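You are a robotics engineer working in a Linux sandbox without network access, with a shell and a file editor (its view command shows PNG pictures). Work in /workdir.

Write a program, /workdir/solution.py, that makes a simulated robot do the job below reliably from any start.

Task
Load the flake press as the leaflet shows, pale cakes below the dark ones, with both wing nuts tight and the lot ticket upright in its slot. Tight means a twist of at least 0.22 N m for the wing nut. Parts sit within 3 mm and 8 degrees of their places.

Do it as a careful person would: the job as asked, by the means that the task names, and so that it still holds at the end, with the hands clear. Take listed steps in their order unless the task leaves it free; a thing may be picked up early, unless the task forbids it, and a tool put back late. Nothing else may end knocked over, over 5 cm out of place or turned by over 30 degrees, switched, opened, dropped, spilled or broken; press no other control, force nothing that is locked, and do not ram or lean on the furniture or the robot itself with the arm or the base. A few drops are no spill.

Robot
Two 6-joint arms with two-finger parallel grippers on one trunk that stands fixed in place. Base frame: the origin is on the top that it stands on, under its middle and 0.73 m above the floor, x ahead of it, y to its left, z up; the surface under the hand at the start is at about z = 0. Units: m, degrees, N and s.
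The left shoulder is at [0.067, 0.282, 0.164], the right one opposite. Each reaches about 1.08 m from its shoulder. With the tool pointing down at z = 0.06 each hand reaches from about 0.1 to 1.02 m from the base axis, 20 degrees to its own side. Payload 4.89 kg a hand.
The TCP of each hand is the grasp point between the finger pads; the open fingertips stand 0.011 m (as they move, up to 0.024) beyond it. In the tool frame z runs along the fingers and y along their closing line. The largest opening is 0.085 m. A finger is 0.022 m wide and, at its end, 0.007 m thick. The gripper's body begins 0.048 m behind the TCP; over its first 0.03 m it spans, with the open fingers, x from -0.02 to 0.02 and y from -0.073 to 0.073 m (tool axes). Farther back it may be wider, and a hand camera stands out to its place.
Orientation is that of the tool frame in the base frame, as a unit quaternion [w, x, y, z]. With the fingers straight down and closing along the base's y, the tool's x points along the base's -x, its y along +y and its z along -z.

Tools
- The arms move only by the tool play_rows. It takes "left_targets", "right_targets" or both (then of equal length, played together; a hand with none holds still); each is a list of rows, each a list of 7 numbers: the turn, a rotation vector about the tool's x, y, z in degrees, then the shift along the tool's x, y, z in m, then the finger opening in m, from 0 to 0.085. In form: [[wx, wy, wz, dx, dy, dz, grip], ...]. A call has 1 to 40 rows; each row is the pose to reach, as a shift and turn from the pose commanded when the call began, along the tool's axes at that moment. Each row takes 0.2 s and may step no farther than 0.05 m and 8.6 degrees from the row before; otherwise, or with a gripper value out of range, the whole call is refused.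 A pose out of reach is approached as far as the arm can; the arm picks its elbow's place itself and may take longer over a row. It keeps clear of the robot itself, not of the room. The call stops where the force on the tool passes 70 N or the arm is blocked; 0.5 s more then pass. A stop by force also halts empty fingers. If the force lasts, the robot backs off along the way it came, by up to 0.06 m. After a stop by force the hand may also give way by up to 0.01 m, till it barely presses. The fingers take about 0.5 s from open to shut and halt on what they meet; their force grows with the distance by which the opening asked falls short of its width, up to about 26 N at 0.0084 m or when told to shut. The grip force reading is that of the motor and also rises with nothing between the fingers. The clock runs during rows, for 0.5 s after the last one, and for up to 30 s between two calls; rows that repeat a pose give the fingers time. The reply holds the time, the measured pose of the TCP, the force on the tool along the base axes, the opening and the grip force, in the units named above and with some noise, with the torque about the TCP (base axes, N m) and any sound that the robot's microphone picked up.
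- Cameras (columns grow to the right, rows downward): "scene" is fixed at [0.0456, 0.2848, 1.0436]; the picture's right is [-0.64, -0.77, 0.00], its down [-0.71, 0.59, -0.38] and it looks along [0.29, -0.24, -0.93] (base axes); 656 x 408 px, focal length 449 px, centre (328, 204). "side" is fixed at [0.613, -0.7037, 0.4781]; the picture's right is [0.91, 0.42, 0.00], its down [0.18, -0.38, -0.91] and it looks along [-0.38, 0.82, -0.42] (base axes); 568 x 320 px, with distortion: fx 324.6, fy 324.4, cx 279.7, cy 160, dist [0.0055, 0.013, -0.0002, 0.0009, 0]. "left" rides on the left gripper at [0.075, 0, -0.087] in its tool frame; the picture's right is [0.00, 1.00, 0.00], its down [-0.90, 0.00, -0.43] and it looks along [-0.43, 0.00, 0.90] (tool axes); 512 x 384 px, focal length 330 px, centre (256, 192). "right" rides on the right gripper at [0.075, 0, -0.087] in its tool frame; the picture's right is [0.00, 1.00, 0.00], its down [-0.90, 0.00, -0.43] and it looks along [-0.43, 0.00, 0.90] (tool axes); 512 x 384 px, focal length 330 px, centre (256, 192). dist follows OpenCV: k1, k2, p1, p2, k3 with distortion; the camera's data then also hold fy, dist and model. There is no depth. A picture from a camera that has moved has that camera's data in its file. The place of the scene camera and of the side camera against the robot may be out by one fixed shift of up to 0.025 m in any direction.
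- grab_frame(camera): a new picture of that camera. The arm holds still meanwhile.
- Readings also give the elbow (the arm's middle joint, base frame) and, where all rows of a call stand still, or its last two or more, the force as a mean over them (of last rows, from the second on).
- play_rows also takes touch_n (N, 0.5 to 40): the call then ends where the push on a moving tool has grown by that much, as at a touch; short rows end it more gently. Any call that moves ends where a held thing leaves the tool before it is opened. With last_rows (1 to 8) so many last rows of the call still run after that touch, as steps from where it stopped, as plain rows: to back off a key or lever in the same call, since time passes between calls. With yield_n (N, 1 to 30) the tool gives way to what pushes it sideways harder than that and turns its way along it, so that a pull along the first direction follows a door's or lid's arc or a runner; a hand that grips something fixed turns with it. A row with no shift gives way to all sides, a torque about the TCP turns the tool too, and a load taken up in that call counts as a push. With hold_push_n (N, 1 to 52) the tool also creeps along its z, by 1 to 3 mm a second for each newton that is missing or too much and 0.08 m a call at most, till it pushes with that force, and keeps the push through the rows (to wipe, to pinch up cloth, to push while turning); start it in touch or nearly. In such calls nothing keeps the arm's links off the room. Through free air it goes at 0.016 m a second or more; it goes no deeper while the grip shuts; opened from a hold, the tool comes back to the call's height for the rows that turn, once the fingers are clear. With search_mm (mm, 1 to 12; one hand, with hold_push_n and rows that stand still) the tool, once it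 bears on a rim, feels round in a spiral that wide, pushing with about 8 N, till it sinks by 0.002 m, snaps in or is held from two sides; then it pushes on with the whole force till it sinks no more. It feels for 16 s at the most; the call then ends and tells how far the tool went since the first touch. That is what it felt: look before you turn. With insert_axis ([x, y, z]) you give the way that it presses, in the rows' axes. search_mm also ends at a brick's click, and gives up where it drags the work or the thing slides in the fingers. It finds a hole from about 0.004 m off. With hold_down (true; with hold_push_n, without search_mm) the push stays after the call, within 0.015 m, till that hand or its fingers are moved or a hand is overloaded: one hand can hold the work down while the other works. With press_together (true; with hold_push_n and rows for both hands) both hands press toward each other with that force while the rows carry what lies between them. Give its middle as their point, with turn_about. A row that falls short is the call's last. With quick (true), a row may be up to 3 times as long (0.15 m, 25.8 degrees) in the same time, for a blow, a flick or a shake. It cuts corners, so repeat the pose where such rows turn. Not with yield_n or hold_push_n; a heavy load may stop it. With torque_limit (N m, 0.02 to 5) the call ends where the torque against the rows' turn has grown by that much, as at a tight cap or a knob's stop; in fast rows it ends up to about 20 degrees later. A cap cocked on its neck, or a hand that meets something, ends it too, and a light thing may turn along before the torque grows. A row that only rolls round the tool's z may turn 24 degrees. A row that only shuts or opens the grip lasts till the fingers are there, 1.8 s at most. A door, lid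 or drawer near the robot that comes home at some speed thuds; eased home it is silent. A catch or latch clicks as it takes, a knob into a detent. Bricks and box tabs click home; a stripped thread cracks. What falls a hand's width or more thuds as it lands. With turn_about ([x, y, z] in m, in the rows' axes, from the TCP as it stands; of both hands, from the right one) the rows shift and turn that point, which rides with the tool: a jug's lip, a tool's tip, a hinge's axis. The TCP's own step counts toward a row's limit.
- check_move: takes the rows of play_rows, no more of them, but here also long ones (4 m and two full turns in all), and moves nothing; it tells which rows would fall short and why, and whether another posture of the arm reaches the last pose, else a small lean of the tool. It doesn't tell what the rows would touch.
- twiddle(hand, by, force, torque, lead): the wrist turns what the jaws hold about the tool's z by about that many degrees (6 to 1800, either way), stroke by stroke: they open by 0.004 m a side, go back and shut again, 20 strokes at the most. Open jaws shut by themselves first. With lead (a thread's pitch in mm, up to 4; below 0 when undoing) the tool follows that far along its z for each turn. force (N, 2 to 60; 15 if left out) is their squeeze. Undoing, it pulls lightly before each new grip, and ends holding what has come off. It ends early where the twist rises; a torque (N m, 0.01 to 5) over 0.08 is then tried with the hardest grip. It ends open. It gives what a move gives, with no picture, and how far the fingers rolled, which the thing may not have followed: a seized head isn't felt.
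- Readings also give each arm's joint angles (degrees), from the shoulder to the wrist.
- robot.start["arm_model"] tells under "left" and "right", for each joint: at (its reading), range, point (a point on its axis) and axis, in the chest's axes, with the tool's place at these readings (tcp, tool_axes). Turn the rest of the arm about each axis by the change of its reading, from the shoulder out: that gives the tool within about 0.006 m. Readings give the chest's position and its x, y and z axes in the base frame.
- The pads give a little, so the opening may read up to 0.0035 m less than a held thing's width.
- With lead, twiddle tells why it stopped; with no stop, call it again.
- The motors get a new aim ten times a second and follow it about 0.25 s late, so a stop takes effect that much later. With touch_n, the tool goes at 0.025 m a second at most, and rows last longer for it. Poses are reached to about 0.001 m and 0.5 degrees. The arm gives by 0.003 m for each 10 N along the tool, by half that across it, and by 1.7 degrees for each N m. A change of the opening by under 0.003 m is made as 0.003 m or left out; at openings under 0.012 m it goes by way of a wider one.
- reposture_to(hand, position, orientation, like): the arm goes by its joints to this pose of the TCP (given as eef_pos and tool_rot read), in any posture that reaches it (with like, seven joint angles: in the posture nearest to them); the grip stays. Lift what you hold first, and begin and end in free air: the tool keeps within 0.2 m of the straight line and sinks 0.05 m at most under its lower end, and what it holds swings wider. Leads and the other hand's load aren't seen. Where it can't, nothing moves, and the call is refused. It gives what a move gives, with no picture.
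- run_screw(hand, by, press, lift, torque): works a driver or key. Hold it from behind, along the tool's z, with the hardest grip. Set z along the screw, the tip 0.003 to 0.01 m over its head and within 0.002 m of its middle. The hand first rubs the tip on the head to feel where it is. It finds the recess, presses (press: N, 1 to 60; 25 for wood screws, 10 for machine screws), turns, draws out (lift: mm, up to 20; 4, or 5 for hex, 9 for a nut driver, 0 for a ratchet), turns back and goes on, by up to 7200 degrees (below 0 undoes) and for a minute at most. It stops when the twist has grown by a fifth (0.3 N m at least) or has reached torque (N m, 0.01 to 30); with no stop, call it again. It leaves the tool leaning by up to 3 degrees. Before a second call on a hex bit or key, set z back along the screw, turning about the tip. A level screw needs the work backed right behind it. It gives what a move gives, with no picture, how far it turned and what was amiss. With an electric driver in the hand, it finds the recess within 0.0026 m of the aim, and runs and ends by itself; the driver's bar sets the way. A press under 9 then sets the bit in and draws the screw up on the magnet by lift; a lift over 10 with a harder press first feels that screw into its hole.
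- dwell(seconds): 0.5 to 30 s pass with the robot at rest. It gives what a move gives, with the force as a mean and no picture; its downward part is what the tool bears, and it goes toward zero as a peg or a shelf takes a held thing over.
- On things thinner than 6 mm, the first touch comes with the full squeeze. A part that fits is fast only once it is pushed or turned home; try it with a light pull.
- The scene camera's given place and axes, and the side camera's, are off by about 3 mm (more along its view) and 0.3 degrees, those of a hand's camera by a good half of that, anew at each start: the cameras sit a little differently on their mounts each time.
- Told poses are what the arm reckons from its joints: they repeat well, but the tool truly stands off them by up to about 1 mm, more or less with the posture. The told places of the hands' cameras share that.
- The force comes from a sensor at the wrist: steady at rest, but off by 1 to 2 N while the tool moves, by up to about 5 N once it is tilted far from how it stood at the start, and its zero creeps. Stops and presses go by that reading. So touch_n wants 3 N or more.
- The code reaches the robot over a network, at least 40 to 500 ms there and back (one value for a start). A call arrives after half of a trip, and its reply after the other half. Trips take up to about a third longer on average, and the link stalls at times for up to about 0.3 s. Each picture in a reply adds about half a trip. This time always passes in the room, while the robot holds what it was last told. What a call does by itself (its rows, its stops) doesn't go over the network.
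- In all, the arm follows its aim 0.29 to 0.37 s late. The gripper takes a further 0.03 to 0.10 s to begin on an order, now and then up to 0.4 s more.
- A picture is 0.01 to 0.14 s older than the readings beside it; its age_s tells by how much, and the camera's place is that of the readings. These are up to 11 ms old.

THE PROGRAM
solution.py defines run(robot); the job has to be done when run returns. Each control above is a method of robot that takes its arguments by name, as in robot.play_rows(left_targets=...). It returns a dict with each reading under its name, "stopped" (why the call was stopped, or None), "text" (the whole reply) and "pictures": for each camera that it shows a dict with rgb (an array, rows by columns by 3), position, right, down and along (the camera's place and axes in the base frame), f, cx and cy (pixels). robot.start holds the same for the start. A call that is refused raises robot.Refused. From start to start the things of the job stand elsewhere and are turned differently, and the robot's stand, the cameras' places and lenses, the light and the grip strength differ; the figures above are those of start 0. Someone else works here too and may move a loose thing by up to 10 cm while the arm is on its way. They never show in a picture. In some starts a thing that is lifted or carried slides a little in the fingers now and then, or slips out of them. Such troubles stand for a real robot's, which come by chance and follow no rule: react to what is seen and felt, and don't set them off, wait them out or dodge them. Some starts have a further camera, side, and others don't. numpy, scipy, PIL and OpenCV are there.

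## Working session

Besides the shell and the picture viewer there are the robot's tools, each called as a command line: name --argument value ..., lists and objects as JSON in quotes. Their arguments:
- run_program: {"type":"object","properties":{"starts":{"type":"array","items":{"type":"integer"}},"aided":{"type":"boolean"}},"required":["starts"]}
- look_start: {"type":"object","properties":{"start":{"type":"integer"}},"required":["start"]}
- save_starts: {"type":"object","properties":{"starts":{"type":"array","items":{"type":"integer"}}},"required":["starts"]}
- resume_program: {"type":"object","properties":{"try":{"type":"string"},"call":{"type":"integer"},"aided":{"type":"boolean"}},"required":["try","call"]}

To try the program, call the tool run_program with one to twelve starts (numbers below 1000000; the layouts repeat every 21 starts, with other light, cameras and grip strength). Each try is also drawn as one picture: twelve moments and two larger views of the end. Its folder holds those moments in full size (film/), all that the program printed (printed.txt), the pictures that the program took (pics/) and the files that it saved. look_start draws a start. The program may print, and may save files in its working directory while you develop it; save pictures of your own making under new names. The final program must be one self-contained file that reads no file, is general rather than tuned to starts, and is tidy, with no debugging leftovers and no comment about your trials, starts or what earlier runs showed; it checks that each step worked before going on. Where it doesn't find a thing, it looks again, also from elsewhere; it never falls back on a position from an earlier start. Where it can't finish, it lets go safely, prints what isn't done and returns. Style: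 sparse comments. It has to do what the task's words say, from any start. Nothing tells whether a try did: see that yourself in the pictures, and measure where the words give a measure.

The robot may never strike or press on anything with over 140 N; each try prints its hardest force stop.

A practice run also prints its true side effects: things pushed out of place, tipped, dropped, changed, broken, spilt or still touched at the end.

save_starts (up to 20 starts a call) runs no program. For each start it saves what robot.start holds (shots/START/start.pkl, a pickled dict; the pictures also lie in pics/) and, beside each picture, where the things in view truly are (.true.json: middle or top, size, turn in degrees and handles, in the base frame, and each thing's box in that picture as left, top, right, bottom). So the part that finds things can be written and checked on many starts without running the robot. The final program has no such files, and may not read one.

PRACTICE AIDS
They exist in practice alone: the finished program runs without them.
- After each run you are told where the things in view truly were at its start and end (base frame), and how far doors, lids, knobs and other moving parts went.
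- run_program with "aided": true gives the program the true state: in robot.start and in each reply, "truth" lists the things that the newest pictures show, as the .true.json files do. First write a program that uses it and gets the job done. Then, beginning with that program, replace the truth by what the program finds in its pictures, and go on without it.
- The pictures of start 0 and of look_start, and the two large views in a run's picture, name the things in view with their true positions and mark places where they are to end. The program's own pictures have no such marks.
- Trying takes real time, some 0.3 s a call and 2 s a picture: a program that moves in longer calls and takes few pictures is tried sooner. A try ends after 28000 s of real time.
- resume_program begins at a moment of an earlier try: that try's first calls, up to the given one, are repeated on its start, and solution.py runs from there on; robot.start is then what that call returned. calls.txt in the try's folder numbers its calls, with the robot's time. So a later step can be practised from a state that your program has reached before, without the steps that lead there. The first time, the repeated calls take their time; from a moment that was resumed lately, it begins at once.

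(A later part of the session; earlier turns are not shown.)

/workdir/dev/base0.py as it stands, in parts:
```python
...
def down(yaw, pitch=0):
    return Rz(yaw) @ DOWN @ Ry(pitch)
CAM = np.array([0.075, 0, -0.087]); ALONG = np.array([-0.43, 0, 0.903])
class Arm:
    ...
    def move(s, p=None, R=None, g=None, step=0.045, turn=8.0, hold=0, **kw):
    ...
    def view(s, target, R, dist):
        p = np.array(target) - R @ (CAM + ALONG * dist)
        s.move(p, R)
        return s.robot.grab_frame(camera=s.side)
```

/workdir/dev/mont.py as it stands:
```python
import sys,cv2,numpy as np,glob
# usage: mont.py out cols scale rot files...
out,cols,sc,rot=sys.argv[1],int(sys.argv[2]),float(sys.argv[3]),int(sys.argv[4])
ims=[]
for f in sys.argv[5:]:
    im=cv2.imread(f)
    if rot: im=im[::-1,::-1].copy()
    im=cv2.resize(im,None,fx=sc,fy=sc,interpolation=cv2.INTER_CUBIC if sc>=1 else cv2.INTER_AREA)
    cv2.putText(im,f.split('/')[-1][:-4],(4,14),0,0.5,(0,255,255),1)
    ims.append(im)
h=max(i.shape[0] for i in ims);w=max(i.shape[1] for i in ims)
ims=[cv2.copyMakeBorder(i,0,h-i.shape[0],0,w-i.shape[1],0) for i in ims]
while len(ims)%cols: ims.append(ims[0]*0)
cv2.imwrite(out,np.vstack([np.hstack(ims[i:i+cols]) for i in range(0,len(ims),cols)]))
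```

View /tmp/a.png

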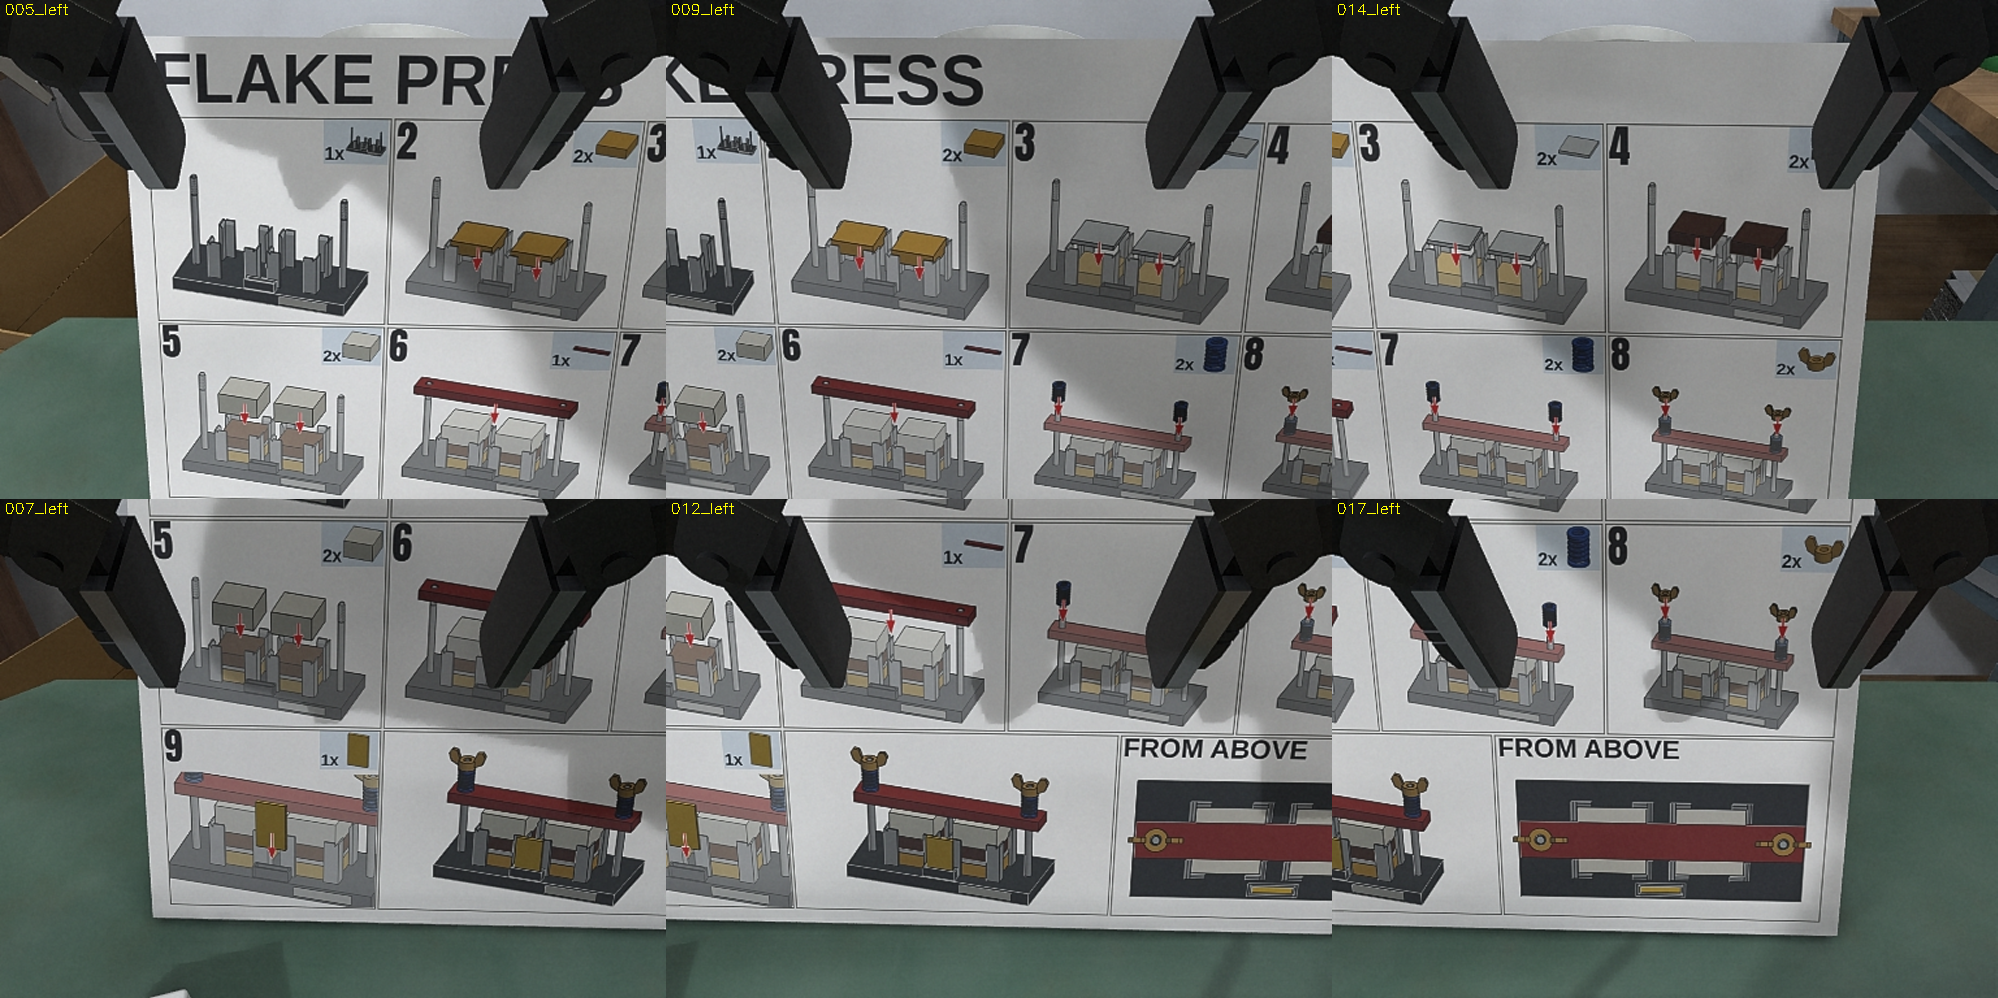

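View /tmp/b.png

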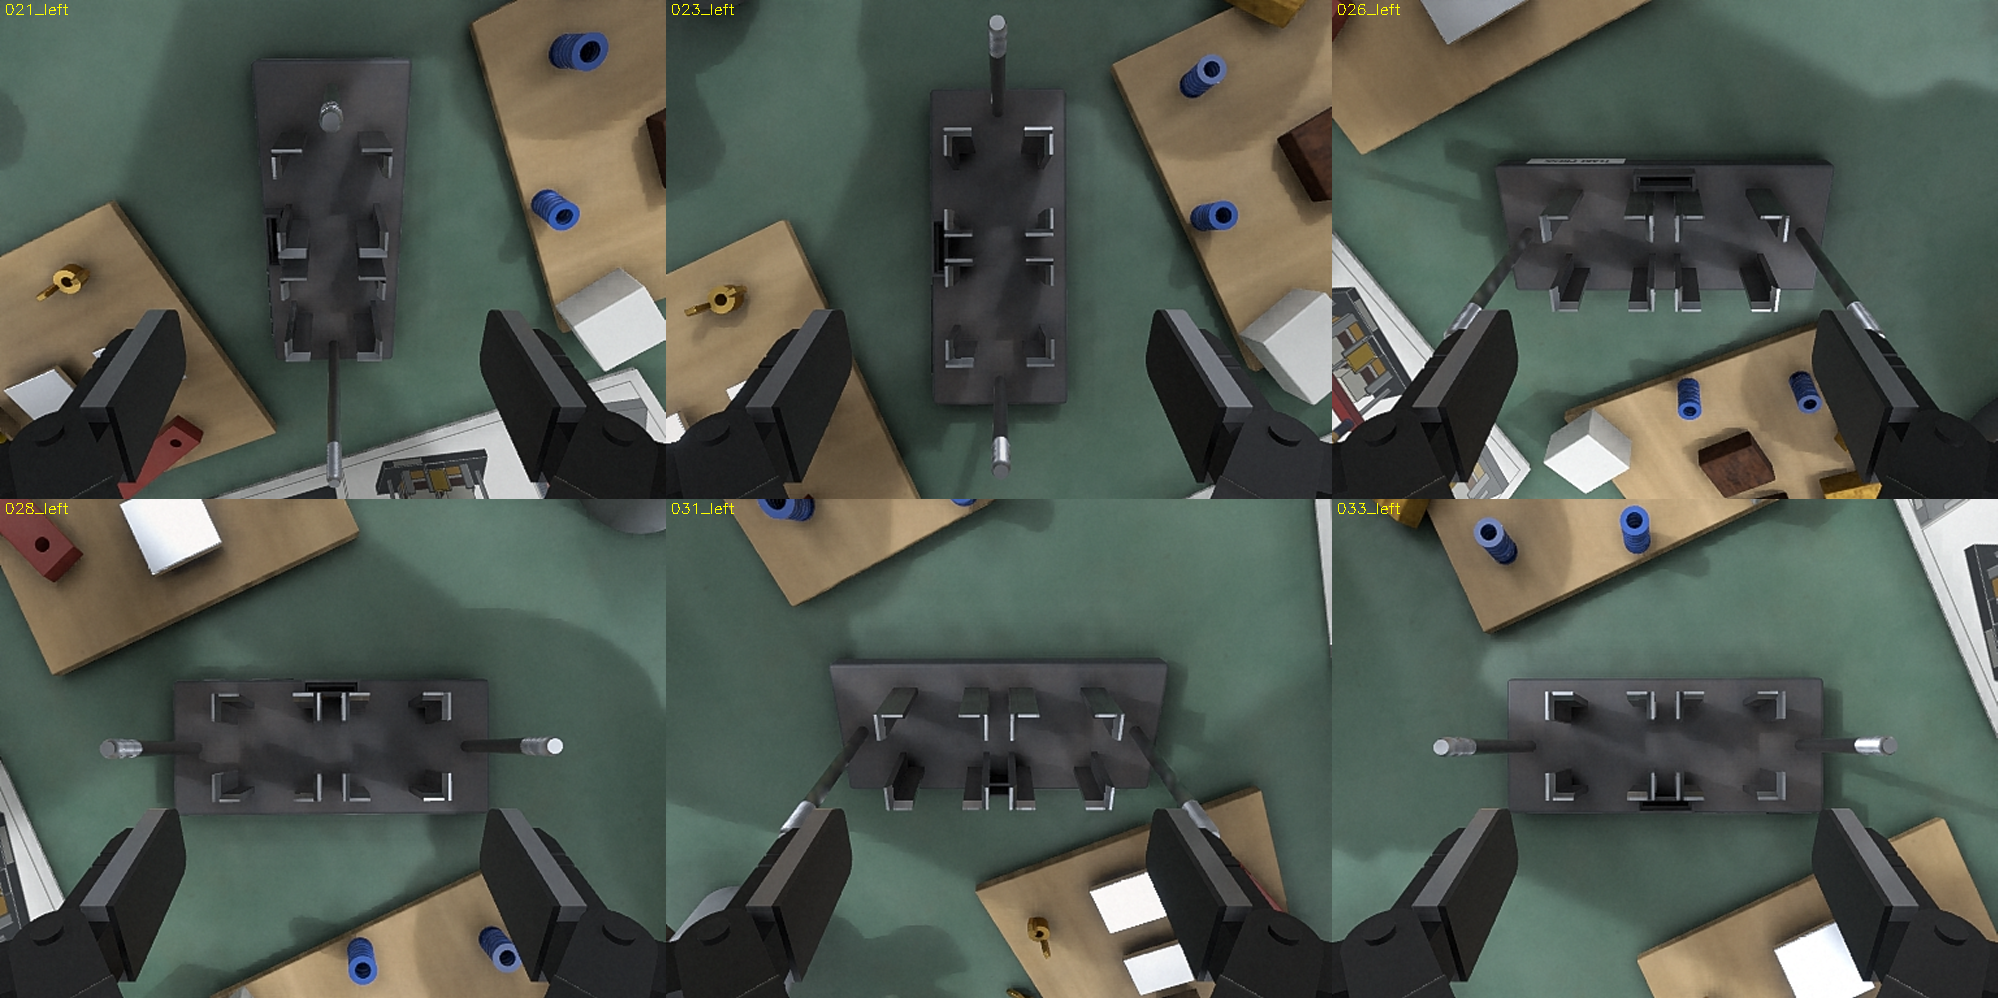

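View /workdir/runs/003_start0/film.png

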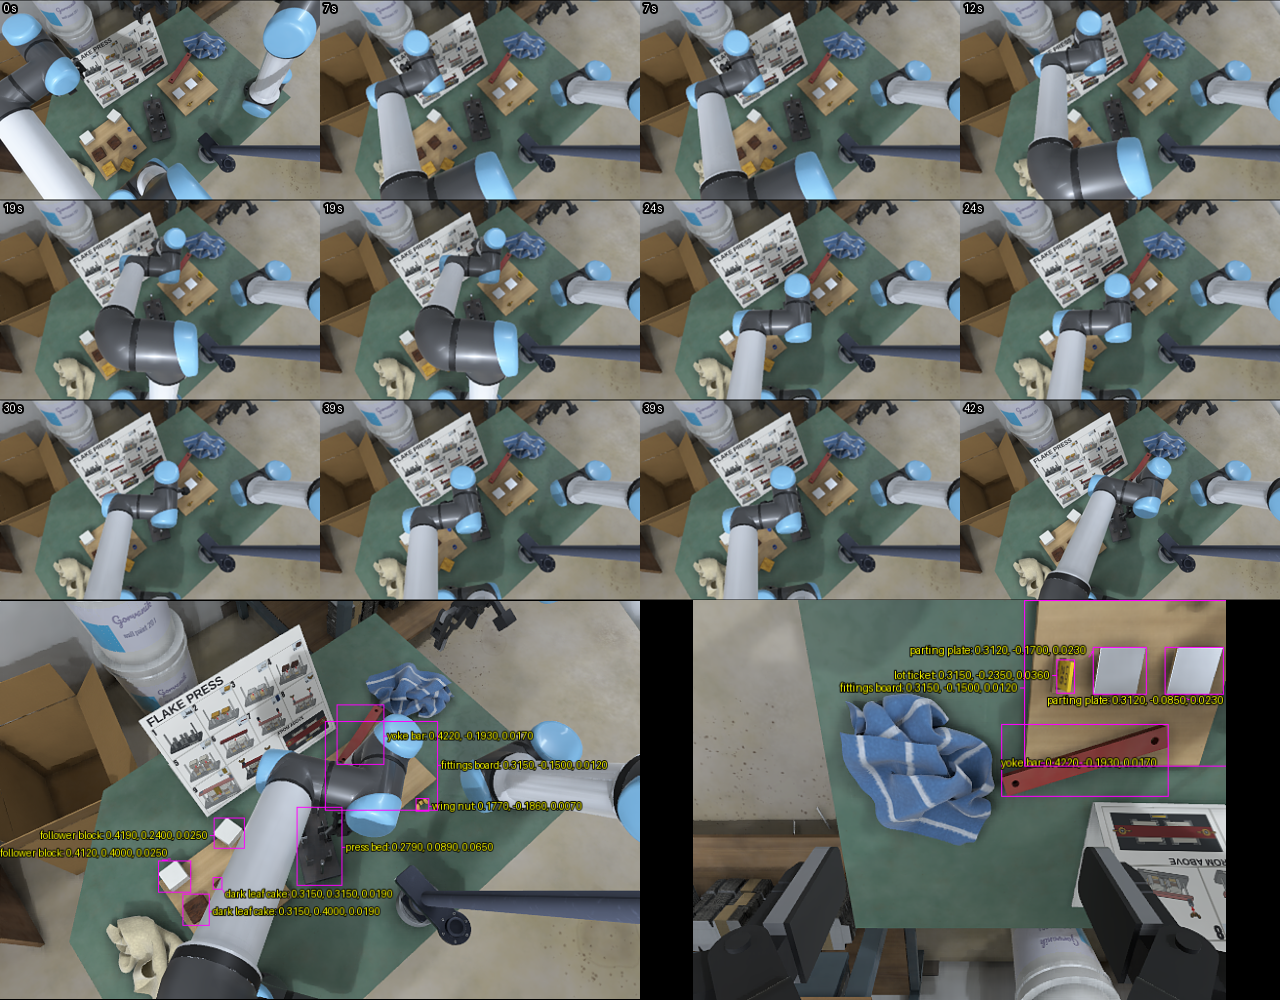

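```bash
cd /workdir; cat dev/base0.py > solution.py; cat >> solution.py <<'EOF'
def run(robot):
    L, Rr = Arm(robot, 'left'), Arm(robot, 'right')
    L.move([0.35, 0.35, 0.35]); Rr.move([0.3, -0.2, 0.3])
    def v(A, t, yaw, pitch, d, name):
        R = down(yaw, pitch)
        p = np.array(t) - R @ (CAM + ALONG * d)
        A.move([A.p[0], A.p[1], max(A.p[2], p[2], 0.2)]); A.move([p[0], p[1], max(p[2], 0.2)], R)
        r = A.view(t, R, d); print(name, yaw, pitch, d, A.p.round(3), np.array(r[A.side+'_eef_pos']), r[A.side+'_joint angles'])
    for yaw, pitch in ((0, 25), (0, 0), (90, -15)):
        v(Rr, [0.233, -0.09, 0.022], yaw, pitch, 0.16, 'nut')
    for yaw, pitch in ((0, 25), (0, -10), (90, -10), (-90, -10)):
        v(Rr, [0.177, -0.186, 0.01], yaw, pitch, 0.16, 'lying nut')
    for yaw, pitch in ((0, 25), (0, -15), (90, -25)):
        v(Rr, [0.315, -0.225, 0.03], yaw, pitch, 0.19, 'ticket')
    v(Rr, [0.312, -0.13, 0.02], 0, -35, 0.22, 'plates')
    v(Rr, [0.422, -0.193, 0.02], 19, 25, 0.22, 'yoke')
    v(Rr, [0.279, 0.089, 0.06], 65, -45, 0.25, 'press')
    v(Rr, [0.279, 0.089, 0.04], 65, -15, 0.27, 'press')
    Rr.move([0.35, -0.2, 0.3], down(0))
    v(L, [0.236, 0.253, 0.024], -90, -15, 0.16, 'spring')
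    v(L, [0.236, 0.253, 0.024], 0, 25, 0.16, 'spring')
    v(L, [0.279, 0.089, 0.06], -115, -40, 0.26, 'press')
    # grippers
    L.move([0.35, 0.3, 0.3], down(-90)); L.move([0.35, 0.12, 0.25], down(-90, -55))
    for yaw, g in ((90, 0.085), (90, 0.05), (90, 0.018), (90, 0.0), (0, 0.05)):
        Rr.move([0.35, -0.1, 0.2], down(yaw), g=g, hold=3)
        r = robot.grab_frame(camera='left'); print(r['right_finger_gap'], r['right_eef_pos'], r['right_tool_rot'])
EOF
```

```text
(no output)
```

run_program --starts '[0]'

```text
start 0: the program crashed; ended at 10 s after 6 calls; force stops 0; side effects: none; picture: runs/004_start0/film.png
truly, at the start (base frame, m): press bed middle [0.279, 0.089, 0.065], turned -25.0 degrees; pale leaf cake middle [0.233, 0.4, 0.019], turned -95.0 degrees; dark leaf cake middle [0.315, 0.4, 0.019], turned -95.0 degrees; parting plate middle [0.312, -0.085, 0.023], turned -90.0 degrees; follower block middle [0.412, 0.4, 0.025], turned 1.0 degrees; die spring middle [0.236, 0.253, 0.024], turned 7.0 degrees; pale leaf cake middle [0.196, 0.327, 0.018], turned 27.0 degrees; dark leaf cake middle [0.315, 0.315, 0.019], turned -85.0 degrees; parting plate middle [0.312, -0.17, 0.023], turned -90.0 degrees; follower block middle [0.419, 0.24, 0.025], turned 105.0 degrees; die spring middle [0.32, 0.222, 0.024], turned -129.0 degrees; yoke bar middle [0.422, -0.193, 0.017], turned 109.0 degrees; lot ticket middle [0.315, -0.235, 0.036], turned 180.0 degrees; wing nut middle [0.233, -0.09, 0.022], turned 90.0 degrees; wing nut middle [0.177, -0.186, 0.007], turned 88.0 degrees; flake press leaflet middle [0.587, 0.046, 0.133], turned -91.0 degrees
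truly, at the end (base frame, m): press bed middle [0.279, 0.089, 0.065], turned -25.0 degrees; pale leaf cake middle [0.233, 0.4, 0.019], turned -95.0 degrees; dark leaf cake middle [0.315, 0.4, 0.019], turned -95.0 degrees; parting plate middle [0.312, -0.085, 0.023], turned -90.0 degrees; follower block middle [0.412, 0.4, 0.025], turned 1.0 degrees; die spring middle [0.236, 0.253, 0.024], turned 7.0 degrees; pale leaf cake middle [0.196, 0.327, 0.018], turned 27.0 degrees; dark leaf cake middle [0.315, 0.315, 0.019], turned -85.0 degrees; parting plate middle [0.312, -0.17, 0.023], turned -90.0 degrees; follower block middle [0.419, 0.24, 0.025], turned 105.0 degrees; die spring middle [0.32, 0.222, 0.024], turned -129.0 degrees; yoke bar middle [0.422, -0.193, 0.017], turned 109.0 degrees; lot ticket middle [0.315, -0.235, 0.036], turned 180.0 degrees; wing nut middle [0.233, -0.09, 0.022], turned 90.0 degrees; wing nut middle [0.177, -0.186, 0.007], turned 88.0 degrees; fittings board middle [0.315, -0.15, 0.012], turned -90.0 degrees
Traceback (most recent call last):
  File "solution.py", line 52, in run
    v(Rr, [0.233, -0.09, 0.022], yaw, pitch, 0.16, 'nut')
    ~^^^^^^^^^^^^^^^^^^^^^^^^^^^^^^^^^^^^^^^^^^^^^^^^^^^^
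  File "solution.py", line 50, in v
    r = A.view(t, R, d); print(name, yaw, pitch, d, A.p.round(3), np.array(r[A.side+'_eef_pos']), r[A.side+'_joint angles'])
                                                                           ~^^^^^^^^^^^^^^^^^^^
KeyError: 'right_eef_pos'
```

```bash
cd /workdir; sed -i "s/np.array(r\[A.side+'_eef_pos'\]), r\[A.side+'_joint angles'\])/A.last[A.side+'_eef_pos'], A.last[A.side+'_joint angles'], list(r))/; s/r = robot.grab_frame(camera='left'); print/robot.grab_frame(camera='left'); r = Rr.last; print/" solution.py
```

```text
(no output)
```

run_program --starts '[0]' --aided true

```text
start 0: the program ran to its end; ended at 150 s after 83 calls; force stops 0; side effects: none; picture: runs/005_start0/film.png
truly, at the start (base frame, m): press bed middle [0.279, 0.089, 0.065], turned -25.0 degrees; pale leaf cake middle [0.233, 0.4, 0.019], turned -95.0 degrees; dark leaf cake middle [0.315, 0.4, 0.019], turned -95.0 degrees; parting plate middle [0.312, -0.085, 0.023], turned -90.0 degrees; follower block middle [0.412, 0.4, 0.025], turned 1.0 degrees; die spring middle [0.236, 0.253, 0.024], turned 7.0 degrees; pale leaf cake middle [0.196, 0.327, 0.018], turned 27.0 degrees; dark leaf cake middle [0.315, 0.315, 0.019], turned -85.0 degrees; parting plate middle [0.312, -0.17, 0.023], turned -90.0 degrees; follower block middle [0.419, 0.24, 0.025], turned 105.0 degrees; die spring middle [0.32, 0.222, 0.024], turned -129.0 degrees; yoke bar middle [0.422, -0.193, 0.017], turned 109.0 degrees; lot ticket middle [0.315, -0.235, 0.036], turned 180.0 degrees; wing nut middle [0.233, -0.09, 0.022], turned 90.0 degrees; wing nut middle [0.177, -0.186, 0.007], turned 88.0 degrees; flake press leaflet middle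 [0.587, 0.046, 0.133], turned -91.0 degrees
truly, at the end (base frame, m): press bed middle [0.279, 0.089, 0.065], turned -25.0 degrees; pale leaf cake middle [0.233, 0.4, 0.019], turned -95.0 degrees; dark leaf cake middle [0.315, 0.4, 0.019], turned -95.0 degrees; parting plate middle [0.312, -0.085, 0.023], turned -90.0 degrees; follower block middle [0.412, 0.4, 0.025], turned 1.0 degrees; die spring middle [0.236, 0.253, 0.024], turned 7.0 degrees; pale leaf cake middle [0.196, 0.327, 0.018], turned 27.0 degrees; dark leaf cake middle [0.315, 0.315, 0.019], turned -85.0 degrees; parting plate middle [0.312, -0.17, 0.023], turned -90.0 degrees; follower block middle [0.419, 0.24, 0.025], turned 105.0 degrees; die spring middle [0.32, 0.222, 0.024], turned -129.0 degrees; yoke bar middle [0.422, -0.193, 0.017], turned 109.0 degrees; lot ticket middle [0.315, -0.235, 0.036], turned 180.0 degrees; wing nut middle [0.233, -0.09, 0.022], turned 90.0 degrees; wing nut middle [0.177, -0.186, 0.007], turned 88.0 degrees; fittings board middle [0.315, -0.15, 0.012], turned -90.0 degrees
9] [0.2061, -0.1863, 0.0595] [20.2, -9.0, 0.0, 141.5, 108.7, 81.7, 18.2] ['stopped', 'text', 'taken', 'truth', 'pictures']
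lying nut 0 -10 0.16 [ 0.173 -0.186  0.068] [0.1726, -0.1861, 0.0684] [40.0, -28.1, 0.0, 156.9, 136.5, 96.5, 39.4] ['stopped', 'text', 'taken', 'truth', 'pictures']
lying nut 90 -10 0.16 [ 0.177 -0.19   0.068] [0.1766, -0.1899, 0.0681] [20.8, -37.9, 0.0, 158.4, 123.9, 80.6, -69.1] ['stopped', 'text', 'taken', 'truth', 'pictures']
lying nut -90 -10 0.16 [ 0.177 -0.182  0.068] [0.1768, -0.1822, 0.0685] [41.1, -17.5, 0.0, 147.2, 122.9, 97.5, 131.4] ['stopped', 'text', 'taken', 'truth', 'pictures']
ticket 0 25 0.19 [ 0.345 -0.225  0.109] [0.3445, -0.2252, 0.1097] [8.7, -0.6, 0.0, 124.4, 99.0, 86.3, 7.8] ['stopped', 'text', 'taken', 'truth', 'pictures']
ticket 0 -15 0.19 [ 0.287 -0.225  0.11 ] [0.2858, -0.2249, 0.1108] [18.2, -29.5, 0.0, 152.6, 137.3, 94.6, 17.5] ['stopped', 'text', 'taken', 'truth', 'pictures']
ticket 90 -25 0.19 [ 0.315 -0.267  0.104] [0.3145, -0.267, 0.1043] [-19.8, -31.2, 0.0, 149.8, 109.5, 66.6, -111.8] ['stopped', 'text', 'taken', 'truth', 'pictures']
plates 0 -35 0.22 [ 0.232 -0.13   0.1  ] [0.2315, -0.1302, 0.1008] [56.2, -7.8, 0.0, 153.0, 166.4, 118.4, 50.8] ['stopped', 'text', 'taken', 'truth', 'pictures']
yoke 19 25 0.22 [ 0.45  -0.183  0.129] [0.4498, -0.1836, 0.1294] [15.0, 14.2, 0.0, 104.0, 93.0, 91.5, -3.7] ['stopped', 'text', 'taken', 'truth', 'pictures']
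press 65 -45 0.25 [ 0.228 -0.021  0.135] [0.2275, -0.0214, 0.1361] [37.7, -4.5, 0.0, 156.7, 193.7, 71.0, -20.1] ['stopped', 'text', 'taken', 'truth', 'pictures']
press 65 -15 0.27 [0.245 0.016 0.181] [0.2444, 0.0166, 0.1814] [48.5, -6.4, 0.0, 126.4, 134.3, 86.0, -16.0] ['stopped', 'text', 'taken', 'truth', 'pictures']
spring -90 -15 0.16 [0.236 0.262 0.081] [0.236, 0.2618, 0.1816] [-13.6, -53.7, 0.0, 142.8, 85.3, 75.4, -104.1] ['stopped', 'text', 'taken', 'truth', 'pictures']
spring 0 25 0.16 [0.266 0.253 0.073] [0.2655, 0.2528, 0.1745] [6.1, -18.6, 0.0, 128.1, 84.5, 87.5, 5.3] ['stopped', 'text', 'taken', 'truth', 'pictures']
press -115 -40 0.26 [0.331 0.201 0.15 ] [0.3305, 0.2004, 0.2504] [-9.9, -21.4, 0.0, 123.4, 76.1, 57.9, -132.4] ['stopped', 'text', 'taken', 'truth', 'pictures']
0.0853 [0.35, -0.0999, 0.1998] [0.001, 0.707, -0.707, 0.0]
0.0499 [0.35, -0.1, 0.1998] [0.001, 0.707, -0.707, 0.0]
0.0179 [0.35, -0.1, 0.1997] [0.001, 0.707, -0.707, 0.0]
0.0 [0.35, -0.0999, 0.2002] [0.001, 0.707, -0.707, 0.0]
0.0499 [0.3499, -0.1, 0.2] [0.0, 0.0, 1.0, 0.001]
```

```bash
cd /workdir; cat runs/005_start0/printed.txt | cut -c1-150; cat runs/005_start0/calls.txt | tr '\n' ';'; ls runs/005_start0/pics/*.png | tr '\n' ' '; fs=($(ls runs/005_start0/pics/*.png | grep -v 000_)); python3 dev/mont.py /tmp/a.png 4 1.0 0 ${fs[@]:0:12};  python3 dev/mont.py /tmp/b.png 4 1.0 0 ${fs[@]:12}
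```

```text
nut 0 25 0.16 [ 0.263 -0.09   0.071] [0.2619, -0.0899, 0.0717] [30.1, 5.6, 0.0, 125.5, 109.0, 78.0, 27.6] ['stopped', 'text', 'taken', 'truth', 'pictu
nut 0 0 0.16 [ 0.239 -0.09   0.079] [0.2385, -0.0896, 0.0803] [40.6, -5.1, 0.0, 137.6, 132.3, 89.9, 40.5] ['stopped', 'text', 'taken', 'truth', 'pictu
nut 90 -15 0.16 [ 0.233 -0.099  0.079] [0.2328, -0.0994, 0.08] [30.5, -13.0, 0.0, 148.1, 142.8, 76.9, -58.6] ['stopped', 'text', 'taken', 'truth', 'pi
lying nut 0 25 0.16 [ 0.207 -0.186  0.059] [0.2061, -0.1863, 0.0595] [20.2, -9.0, 0.0, 141.5, 108.7, 81.7, 18.2] ['stopped', 'text', 'taken', 'truth',
lying nut 0 -10 0.16 [ 0.173 -0.186  0.068] [0.1726, -0.1861, 0.0684] [40.0, -28.1, 0.0, 156.9, 136.5, 96.5, 39.4] ['stopped', 'text', 'taken', 'truth
lying nut 90 -10 0.16 [ 0.177 -0.19   0.068] [0.1766, -0.1899, 0.0681] [20.8, -37.9, 0.0, 158.4, 123.9, 80.6, -69.1] ['stopped', 'text', 'taken', 'tru
lying nut -90 -10 0.16 [ 0.177 -0.182  0.068] [0.1768, -0.1822, 0.0685] [41.1, -17.5, 0.0, 147.2, 122.9, 97.5, 131.4] ['stopped', 'text', 'taken', 'tr
ticket 0 25 0.19 [ 0.345 -0.225  0.109] [0.3445, -0.2252, 0.1097] [8.7, -0.6, 0.0, 124.4, 99.0, 86.3, 7.8] ['stopped', 'text', 'taken', 'truth', 'pict
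ticket 0 -15 0.19 [ 0.287 -0.225  0.11 ] [0.2858, -0.2249, 0.1108] [18.2, -29.5, 0.0, 152.6, 137.3, 94.6, 17.5] ['stopped', 'text', 'taken', 'truth', 
ticket 90 -25 0.19 [ 0.315 -0.267  0.104] [0.3145, -0.267, 0.1043] [-19.8, -31.2, 0.0, 149.8, 109.5, 66.6, -111.8] ['stopped', 'text', 'taken', 'truth
plates 0 -35 0.22 [ 0.232 -0.13   0.1  ] [0.2315, -0.1302, 0.1008] [56.2, -7.8, 0.0, 153.0, 166.4, 118.4, 50.8] ['stopped', 'text', 'taken', 'truth', 
yoke 19 25 0.22 [ 0.45  -0.183  0.129] [0.4498, -0.1836, 0.1294] [15.0, 14.2, 0.0, 104.0, 93.0, 91.5, -3.7] ['stopped', 'text', 'taken', 'truth', 'pic
press 65 -45 0.25 [ 0.228 -0.021  0.135] [0.2275, -0.0214, 0.1361] [37.7, -4.5, 0.0, 156.7, 193.7, 71.0, -20.1] ['stopped', 'text', 'taken', 'truth', 
press 65 -15 0.27 [0.245 0.016 0.181] [0.2444, 0.0166, 0.1814] [48.5, -6.4, 0.0, 126.4, 134.3, 86.0, -16.0] ['stopped', 'text', 'taken', 'truth', 'pic
spring -90 -15 0.16 [0.236 0.262 0.081] [0.236, 0.2618, 0.1816] [-13.6, -53.7, 0.0, 142.8, 85.3, 75.4, -104.1] ['stopped', 'text', 'taken', 'truth', '
spring 0 25 0.16 [0.266 0.253 0.073] [0.2655, 0.2528, 0.1745] [6.1, -18.6, 0.0, 128.1, 84.5, 87.5, 5.3] ['stopped', 'text', 'taken', 'truth', 'picture
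press -115 -40 0.26 [0.331 0.201 0.15 ] [0.3305, 0.2004, 0.2504] [-9.9, -21.4, 0.0, 123.4, 76.1, 57.9, -132.4] ['stopped', 'text', 'taken', 'truth', '
0.0853 [0.35, -0.0999, 0.1998] [0.001, 0.707, -0.707, 0.0]
0.0499 [0.35, -0.1, 0.1998] [0.001, 0.707, -0.707, 0.0]
0.0179 [0.35, -0.1, 0.1997] [0.001, 0.707, -0.707, 0.0]
0.0 [0.35, -0.0999, 0.2002] [0.001, 0.707, -0.707, 0.0]
0.0499 [0.3499, -0.1, 0.2] [0.0, 0.0, 1.0, 0.001]
1 1.5 s play_rows;2 4.0 s play_rows;3 5.3 s play_rows;4 7.3 s play_rows;5 8.9 s play_rows;6 9.3 s grab_frame;7 11.3 s play_rows;8 13.2 s play_rows;9 14.9 s play_rows;10 15.3 s grab_frame;11 17.2 s play_rows;12 20.7 s play_rows;13 22.4 s play_rows;14 22.8 s grab_frame;15 24.6 s play_rows;16 28.3 s play_rows;17 30.2 s play_rows;18 30.5 s grab_frame;19 32.6 s play_rows;20 34.6 s play_rows;21 36.3 s play_rows;22 36.7 s grab_frame;23 38.6 s play_rows;24 42.1 s play_rows;25 43.8 s play_rows;26 44.2 s grab_frame;27 46.0 s play_rows;28 51.7 s play_rows;29 53.5 s play_rows;30 53.9 s grab_frame;31 55.8 s play_rows;32 59.3 s play_rows;33 61.0 s play_rows;34 61.5 s grab_frame;35 63.3 s play_rows;36 65.7 s play_rows;37 67.4 s play_rows;38 67.8 s grab_frame;39 69.7 s play_rows;40 73.2 s play_rows;41 74.9 s play_rows;42 75.3 s grab_frame;43 77.2 s play_rows;44 80.8 s play_rows;45 82.5 s play_rows;46 83.0 s grab_frame;47 84.9 s play_rows;48 87.6 s play_rows;49 89.1 s play_rows;50 89.5 s grab_frame;51 91.2 s play_rows;52 94.5 s play_rows;53 96.0 s play_rows;54 96.3 s grab_frame;55 98.0 s play_rows;56 99.8 s play_rows;57 101.1 s play_rows;58 101.5 s grab_frame;59 104.5 s play_rows;60 105.8 s play_rows;61 109.3 s play_rows;62 110.6 s play_rows;63 111.0 s grab_frame;64 112.9 s play_rows;65 116.6 s play_rows;66 118.4 s play_rows;67 118.8 s grab_frame;68 120.7 s play_rows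;69 125.0 s play_rows;70 126.5 s play_rows;71 126.9 s grab_frame;72 129.5 s play_rows;73 132.0 s play_rows;74 136.2 s play_rows;75 136.6 s grab_frame;76 138.9 s play_rows;77 139.3 s grab_frame;78 141.6 s play_rows;79 142.0 s grab_frame;80 144.3 s play_rows;81 144.7 s grab_frame;82 148.9 s play_rows;83 149.5 s grab_frame;runs/005_start0/pics/000_left.png runs/005_start0/pics/000_right.png runs/005_start0/pics/000_scene.png runs/005_start0/pics/000_side.png runs/005_start0/pics/007_right.png runs/005_start0/pics/012_right.png runs/005_start0/pics/018_right.png runs/005_start0/pics/023_right.png runs/005_start0/pics/028_right.png runs/005_start0/pics/033_right.png runs/005_start0/pics/038_right.png runs/005_start0/pics/043_right.png runs/005_start0/pics/048_right.png runs/005_start0/pics/053_right.png runs/005_start0/pics/058_right.png runs/005_start0/pics/063_right.png runs/005_start0/pics/068_right.png runs/005_start0/pics/073_right.png runs/005_start0/pics/079_left.png runs/005_start0/pics/084_left.png runs/005_start0/pics/089_left.png runs/005_start0/pics/094_left.png runs/005_start0/pics/097_left.png runs/005_start0/pics/099_left.png runs/005_start0/pics/102_left.png runs/005_start0/pics/104_left.png 
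```

View /tmp/a.png

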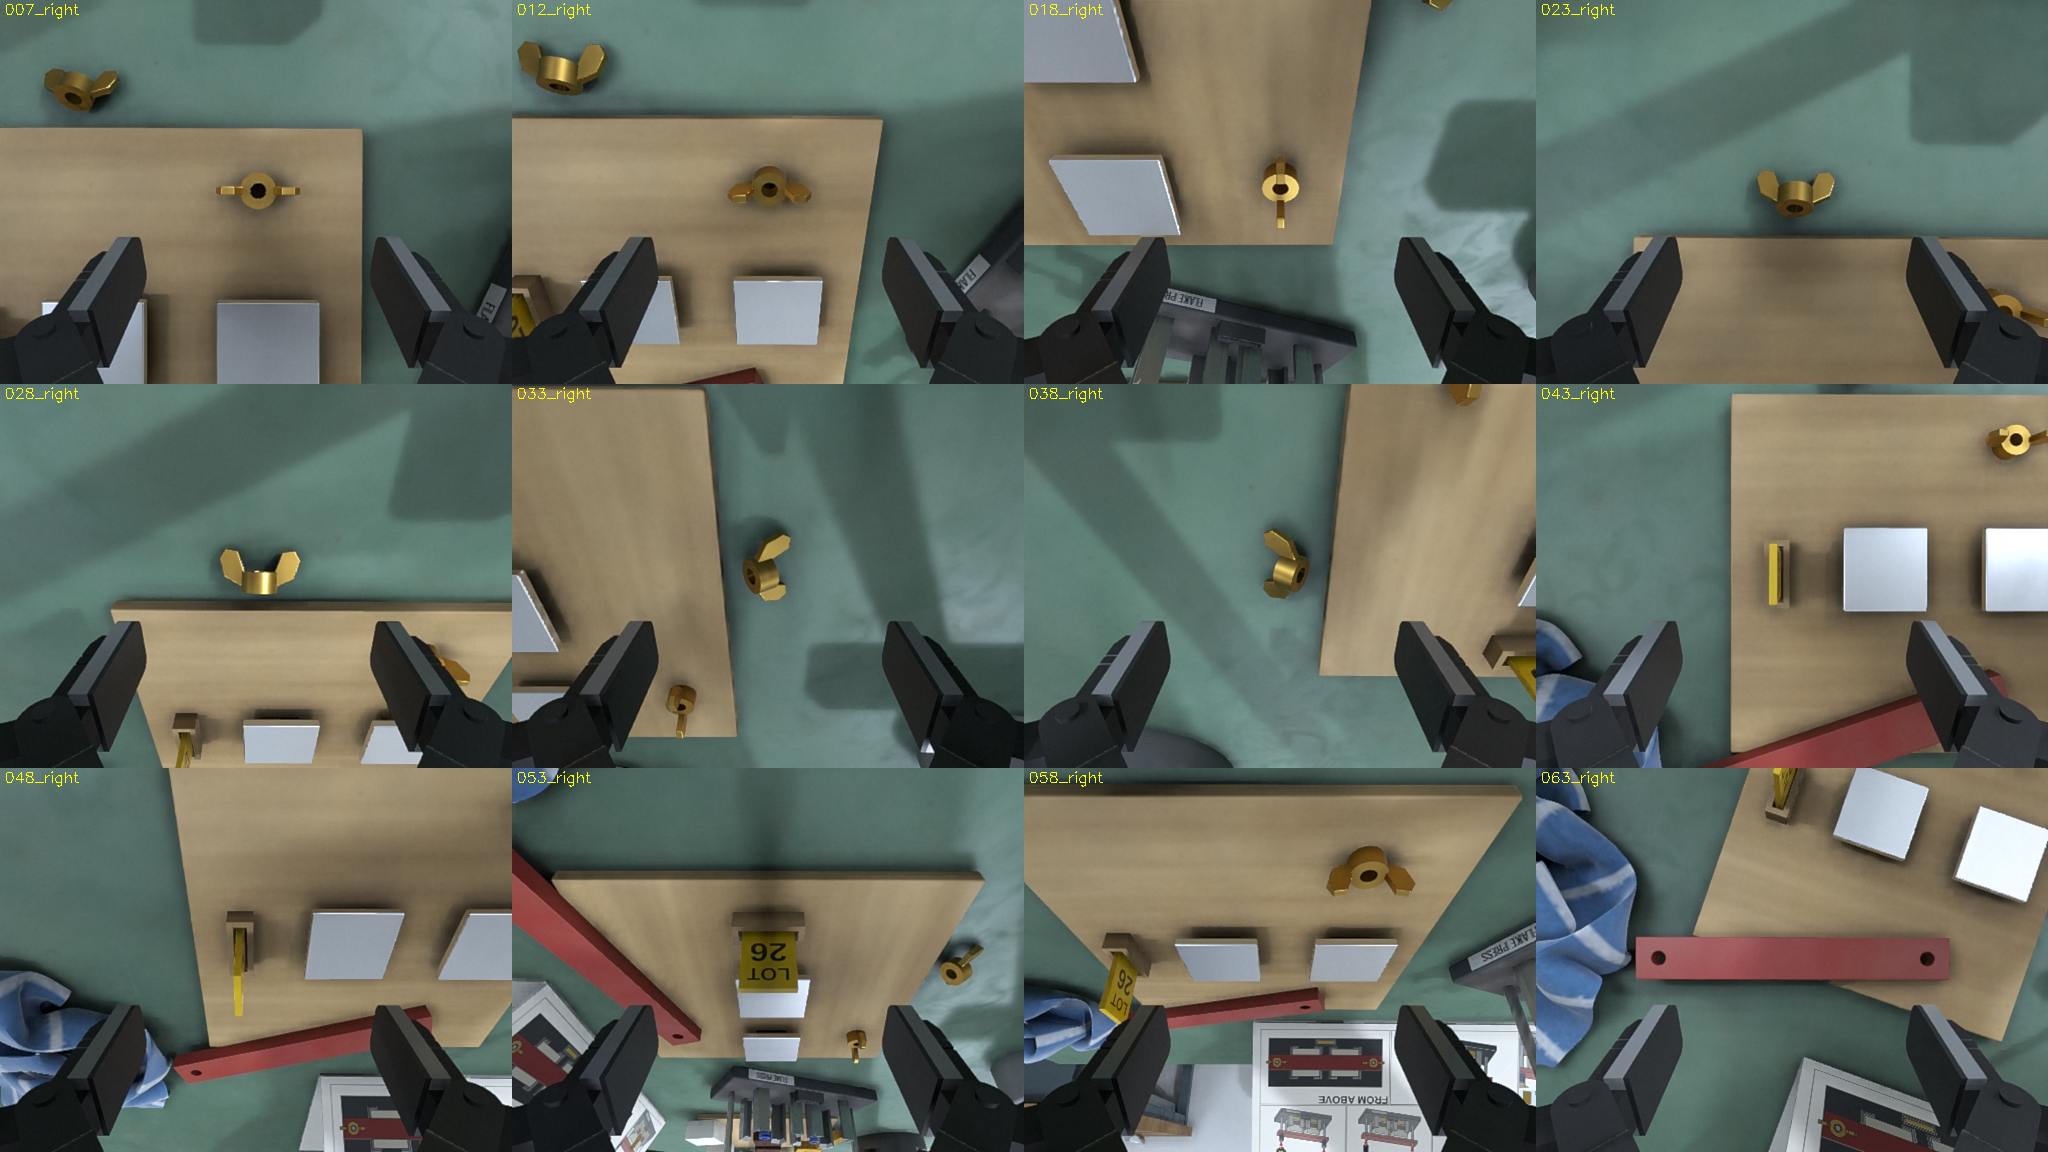

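View /tmp/b.png

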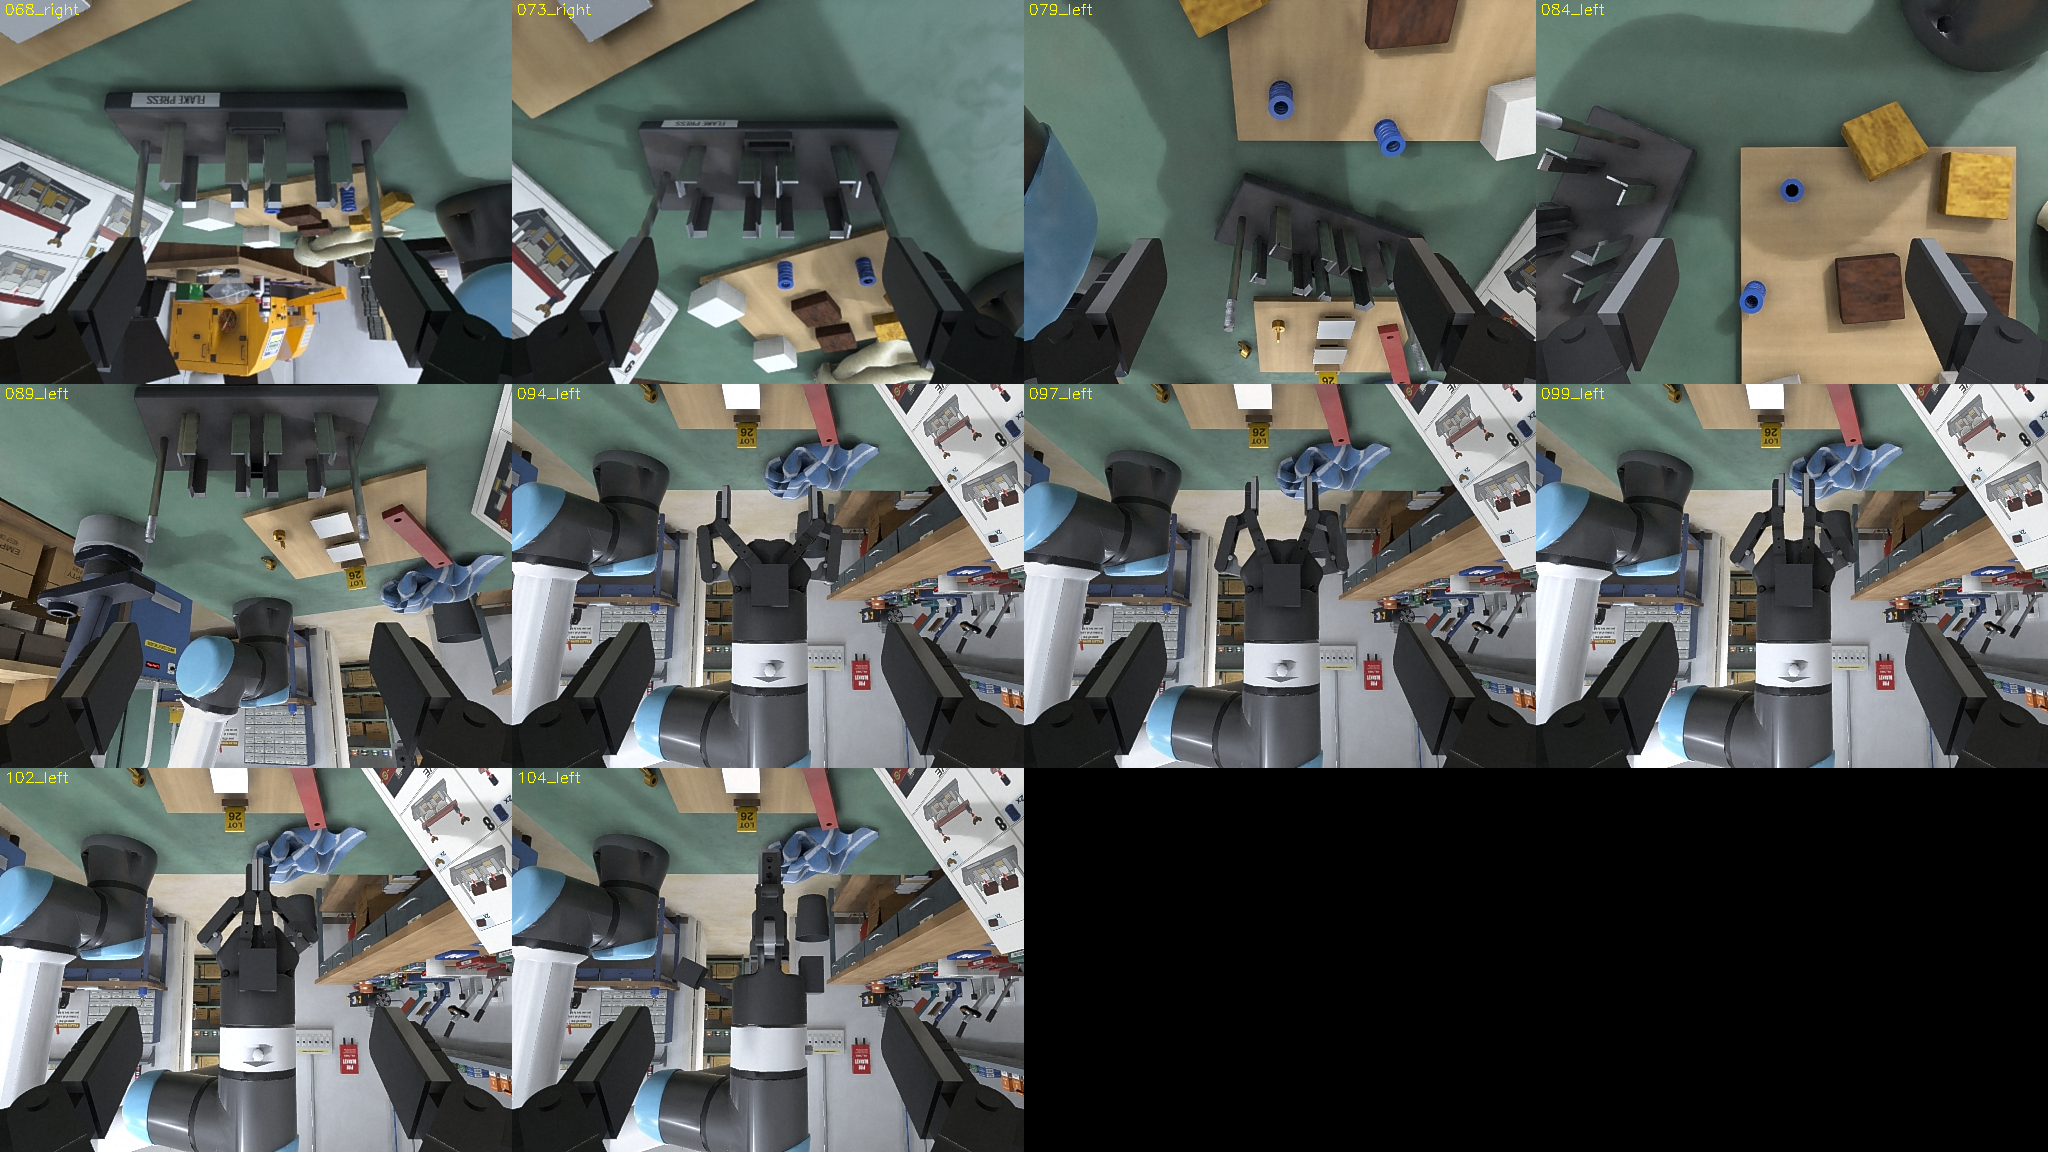

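```bash
cd /workdir; cat dev/base0.py > solution.py; cat >> solution.py <<'EOF'
def run(robot):
    L, Rr = Arm(robot, 'left'), Arm(robot, 'right')
    print(L.p, Rr.p)
    def v(A, t, yaw, pitch, d, name):
        R = down(yaw, pitch)
        p = np.array(t) - R @ (CAM + ALONG * d)
        for q, Q in (([A.p[0], A.p[1], max(A.p[2], p[2], 0.2)], None), ([p[0], p[1], max(p[2], 0.2)], R), (p, R)):
            r = A.move(q, Q)
            print(A.side, A.p.round(3), r['left_eef_pos'], r['right_eef_pos'], [l for l in r['text'].split('\n') if not l.startswith(('left_', 'right_', 'chest', 't:'))])
    v(Rr, [0.279, 0.089, 0.06], 65, -45, 0.25, 'press')
    v(Rr, [0.279, 0.089, 0.04], 65, -15, 0.27, 'press')
    Rr.move([0.35, -0.2, 0.3], down(0))
    v(L, [0.236, 0.253, 0.024], -90, -15, 0.16, 'spring')
EOF
```

```text
(no output)
```

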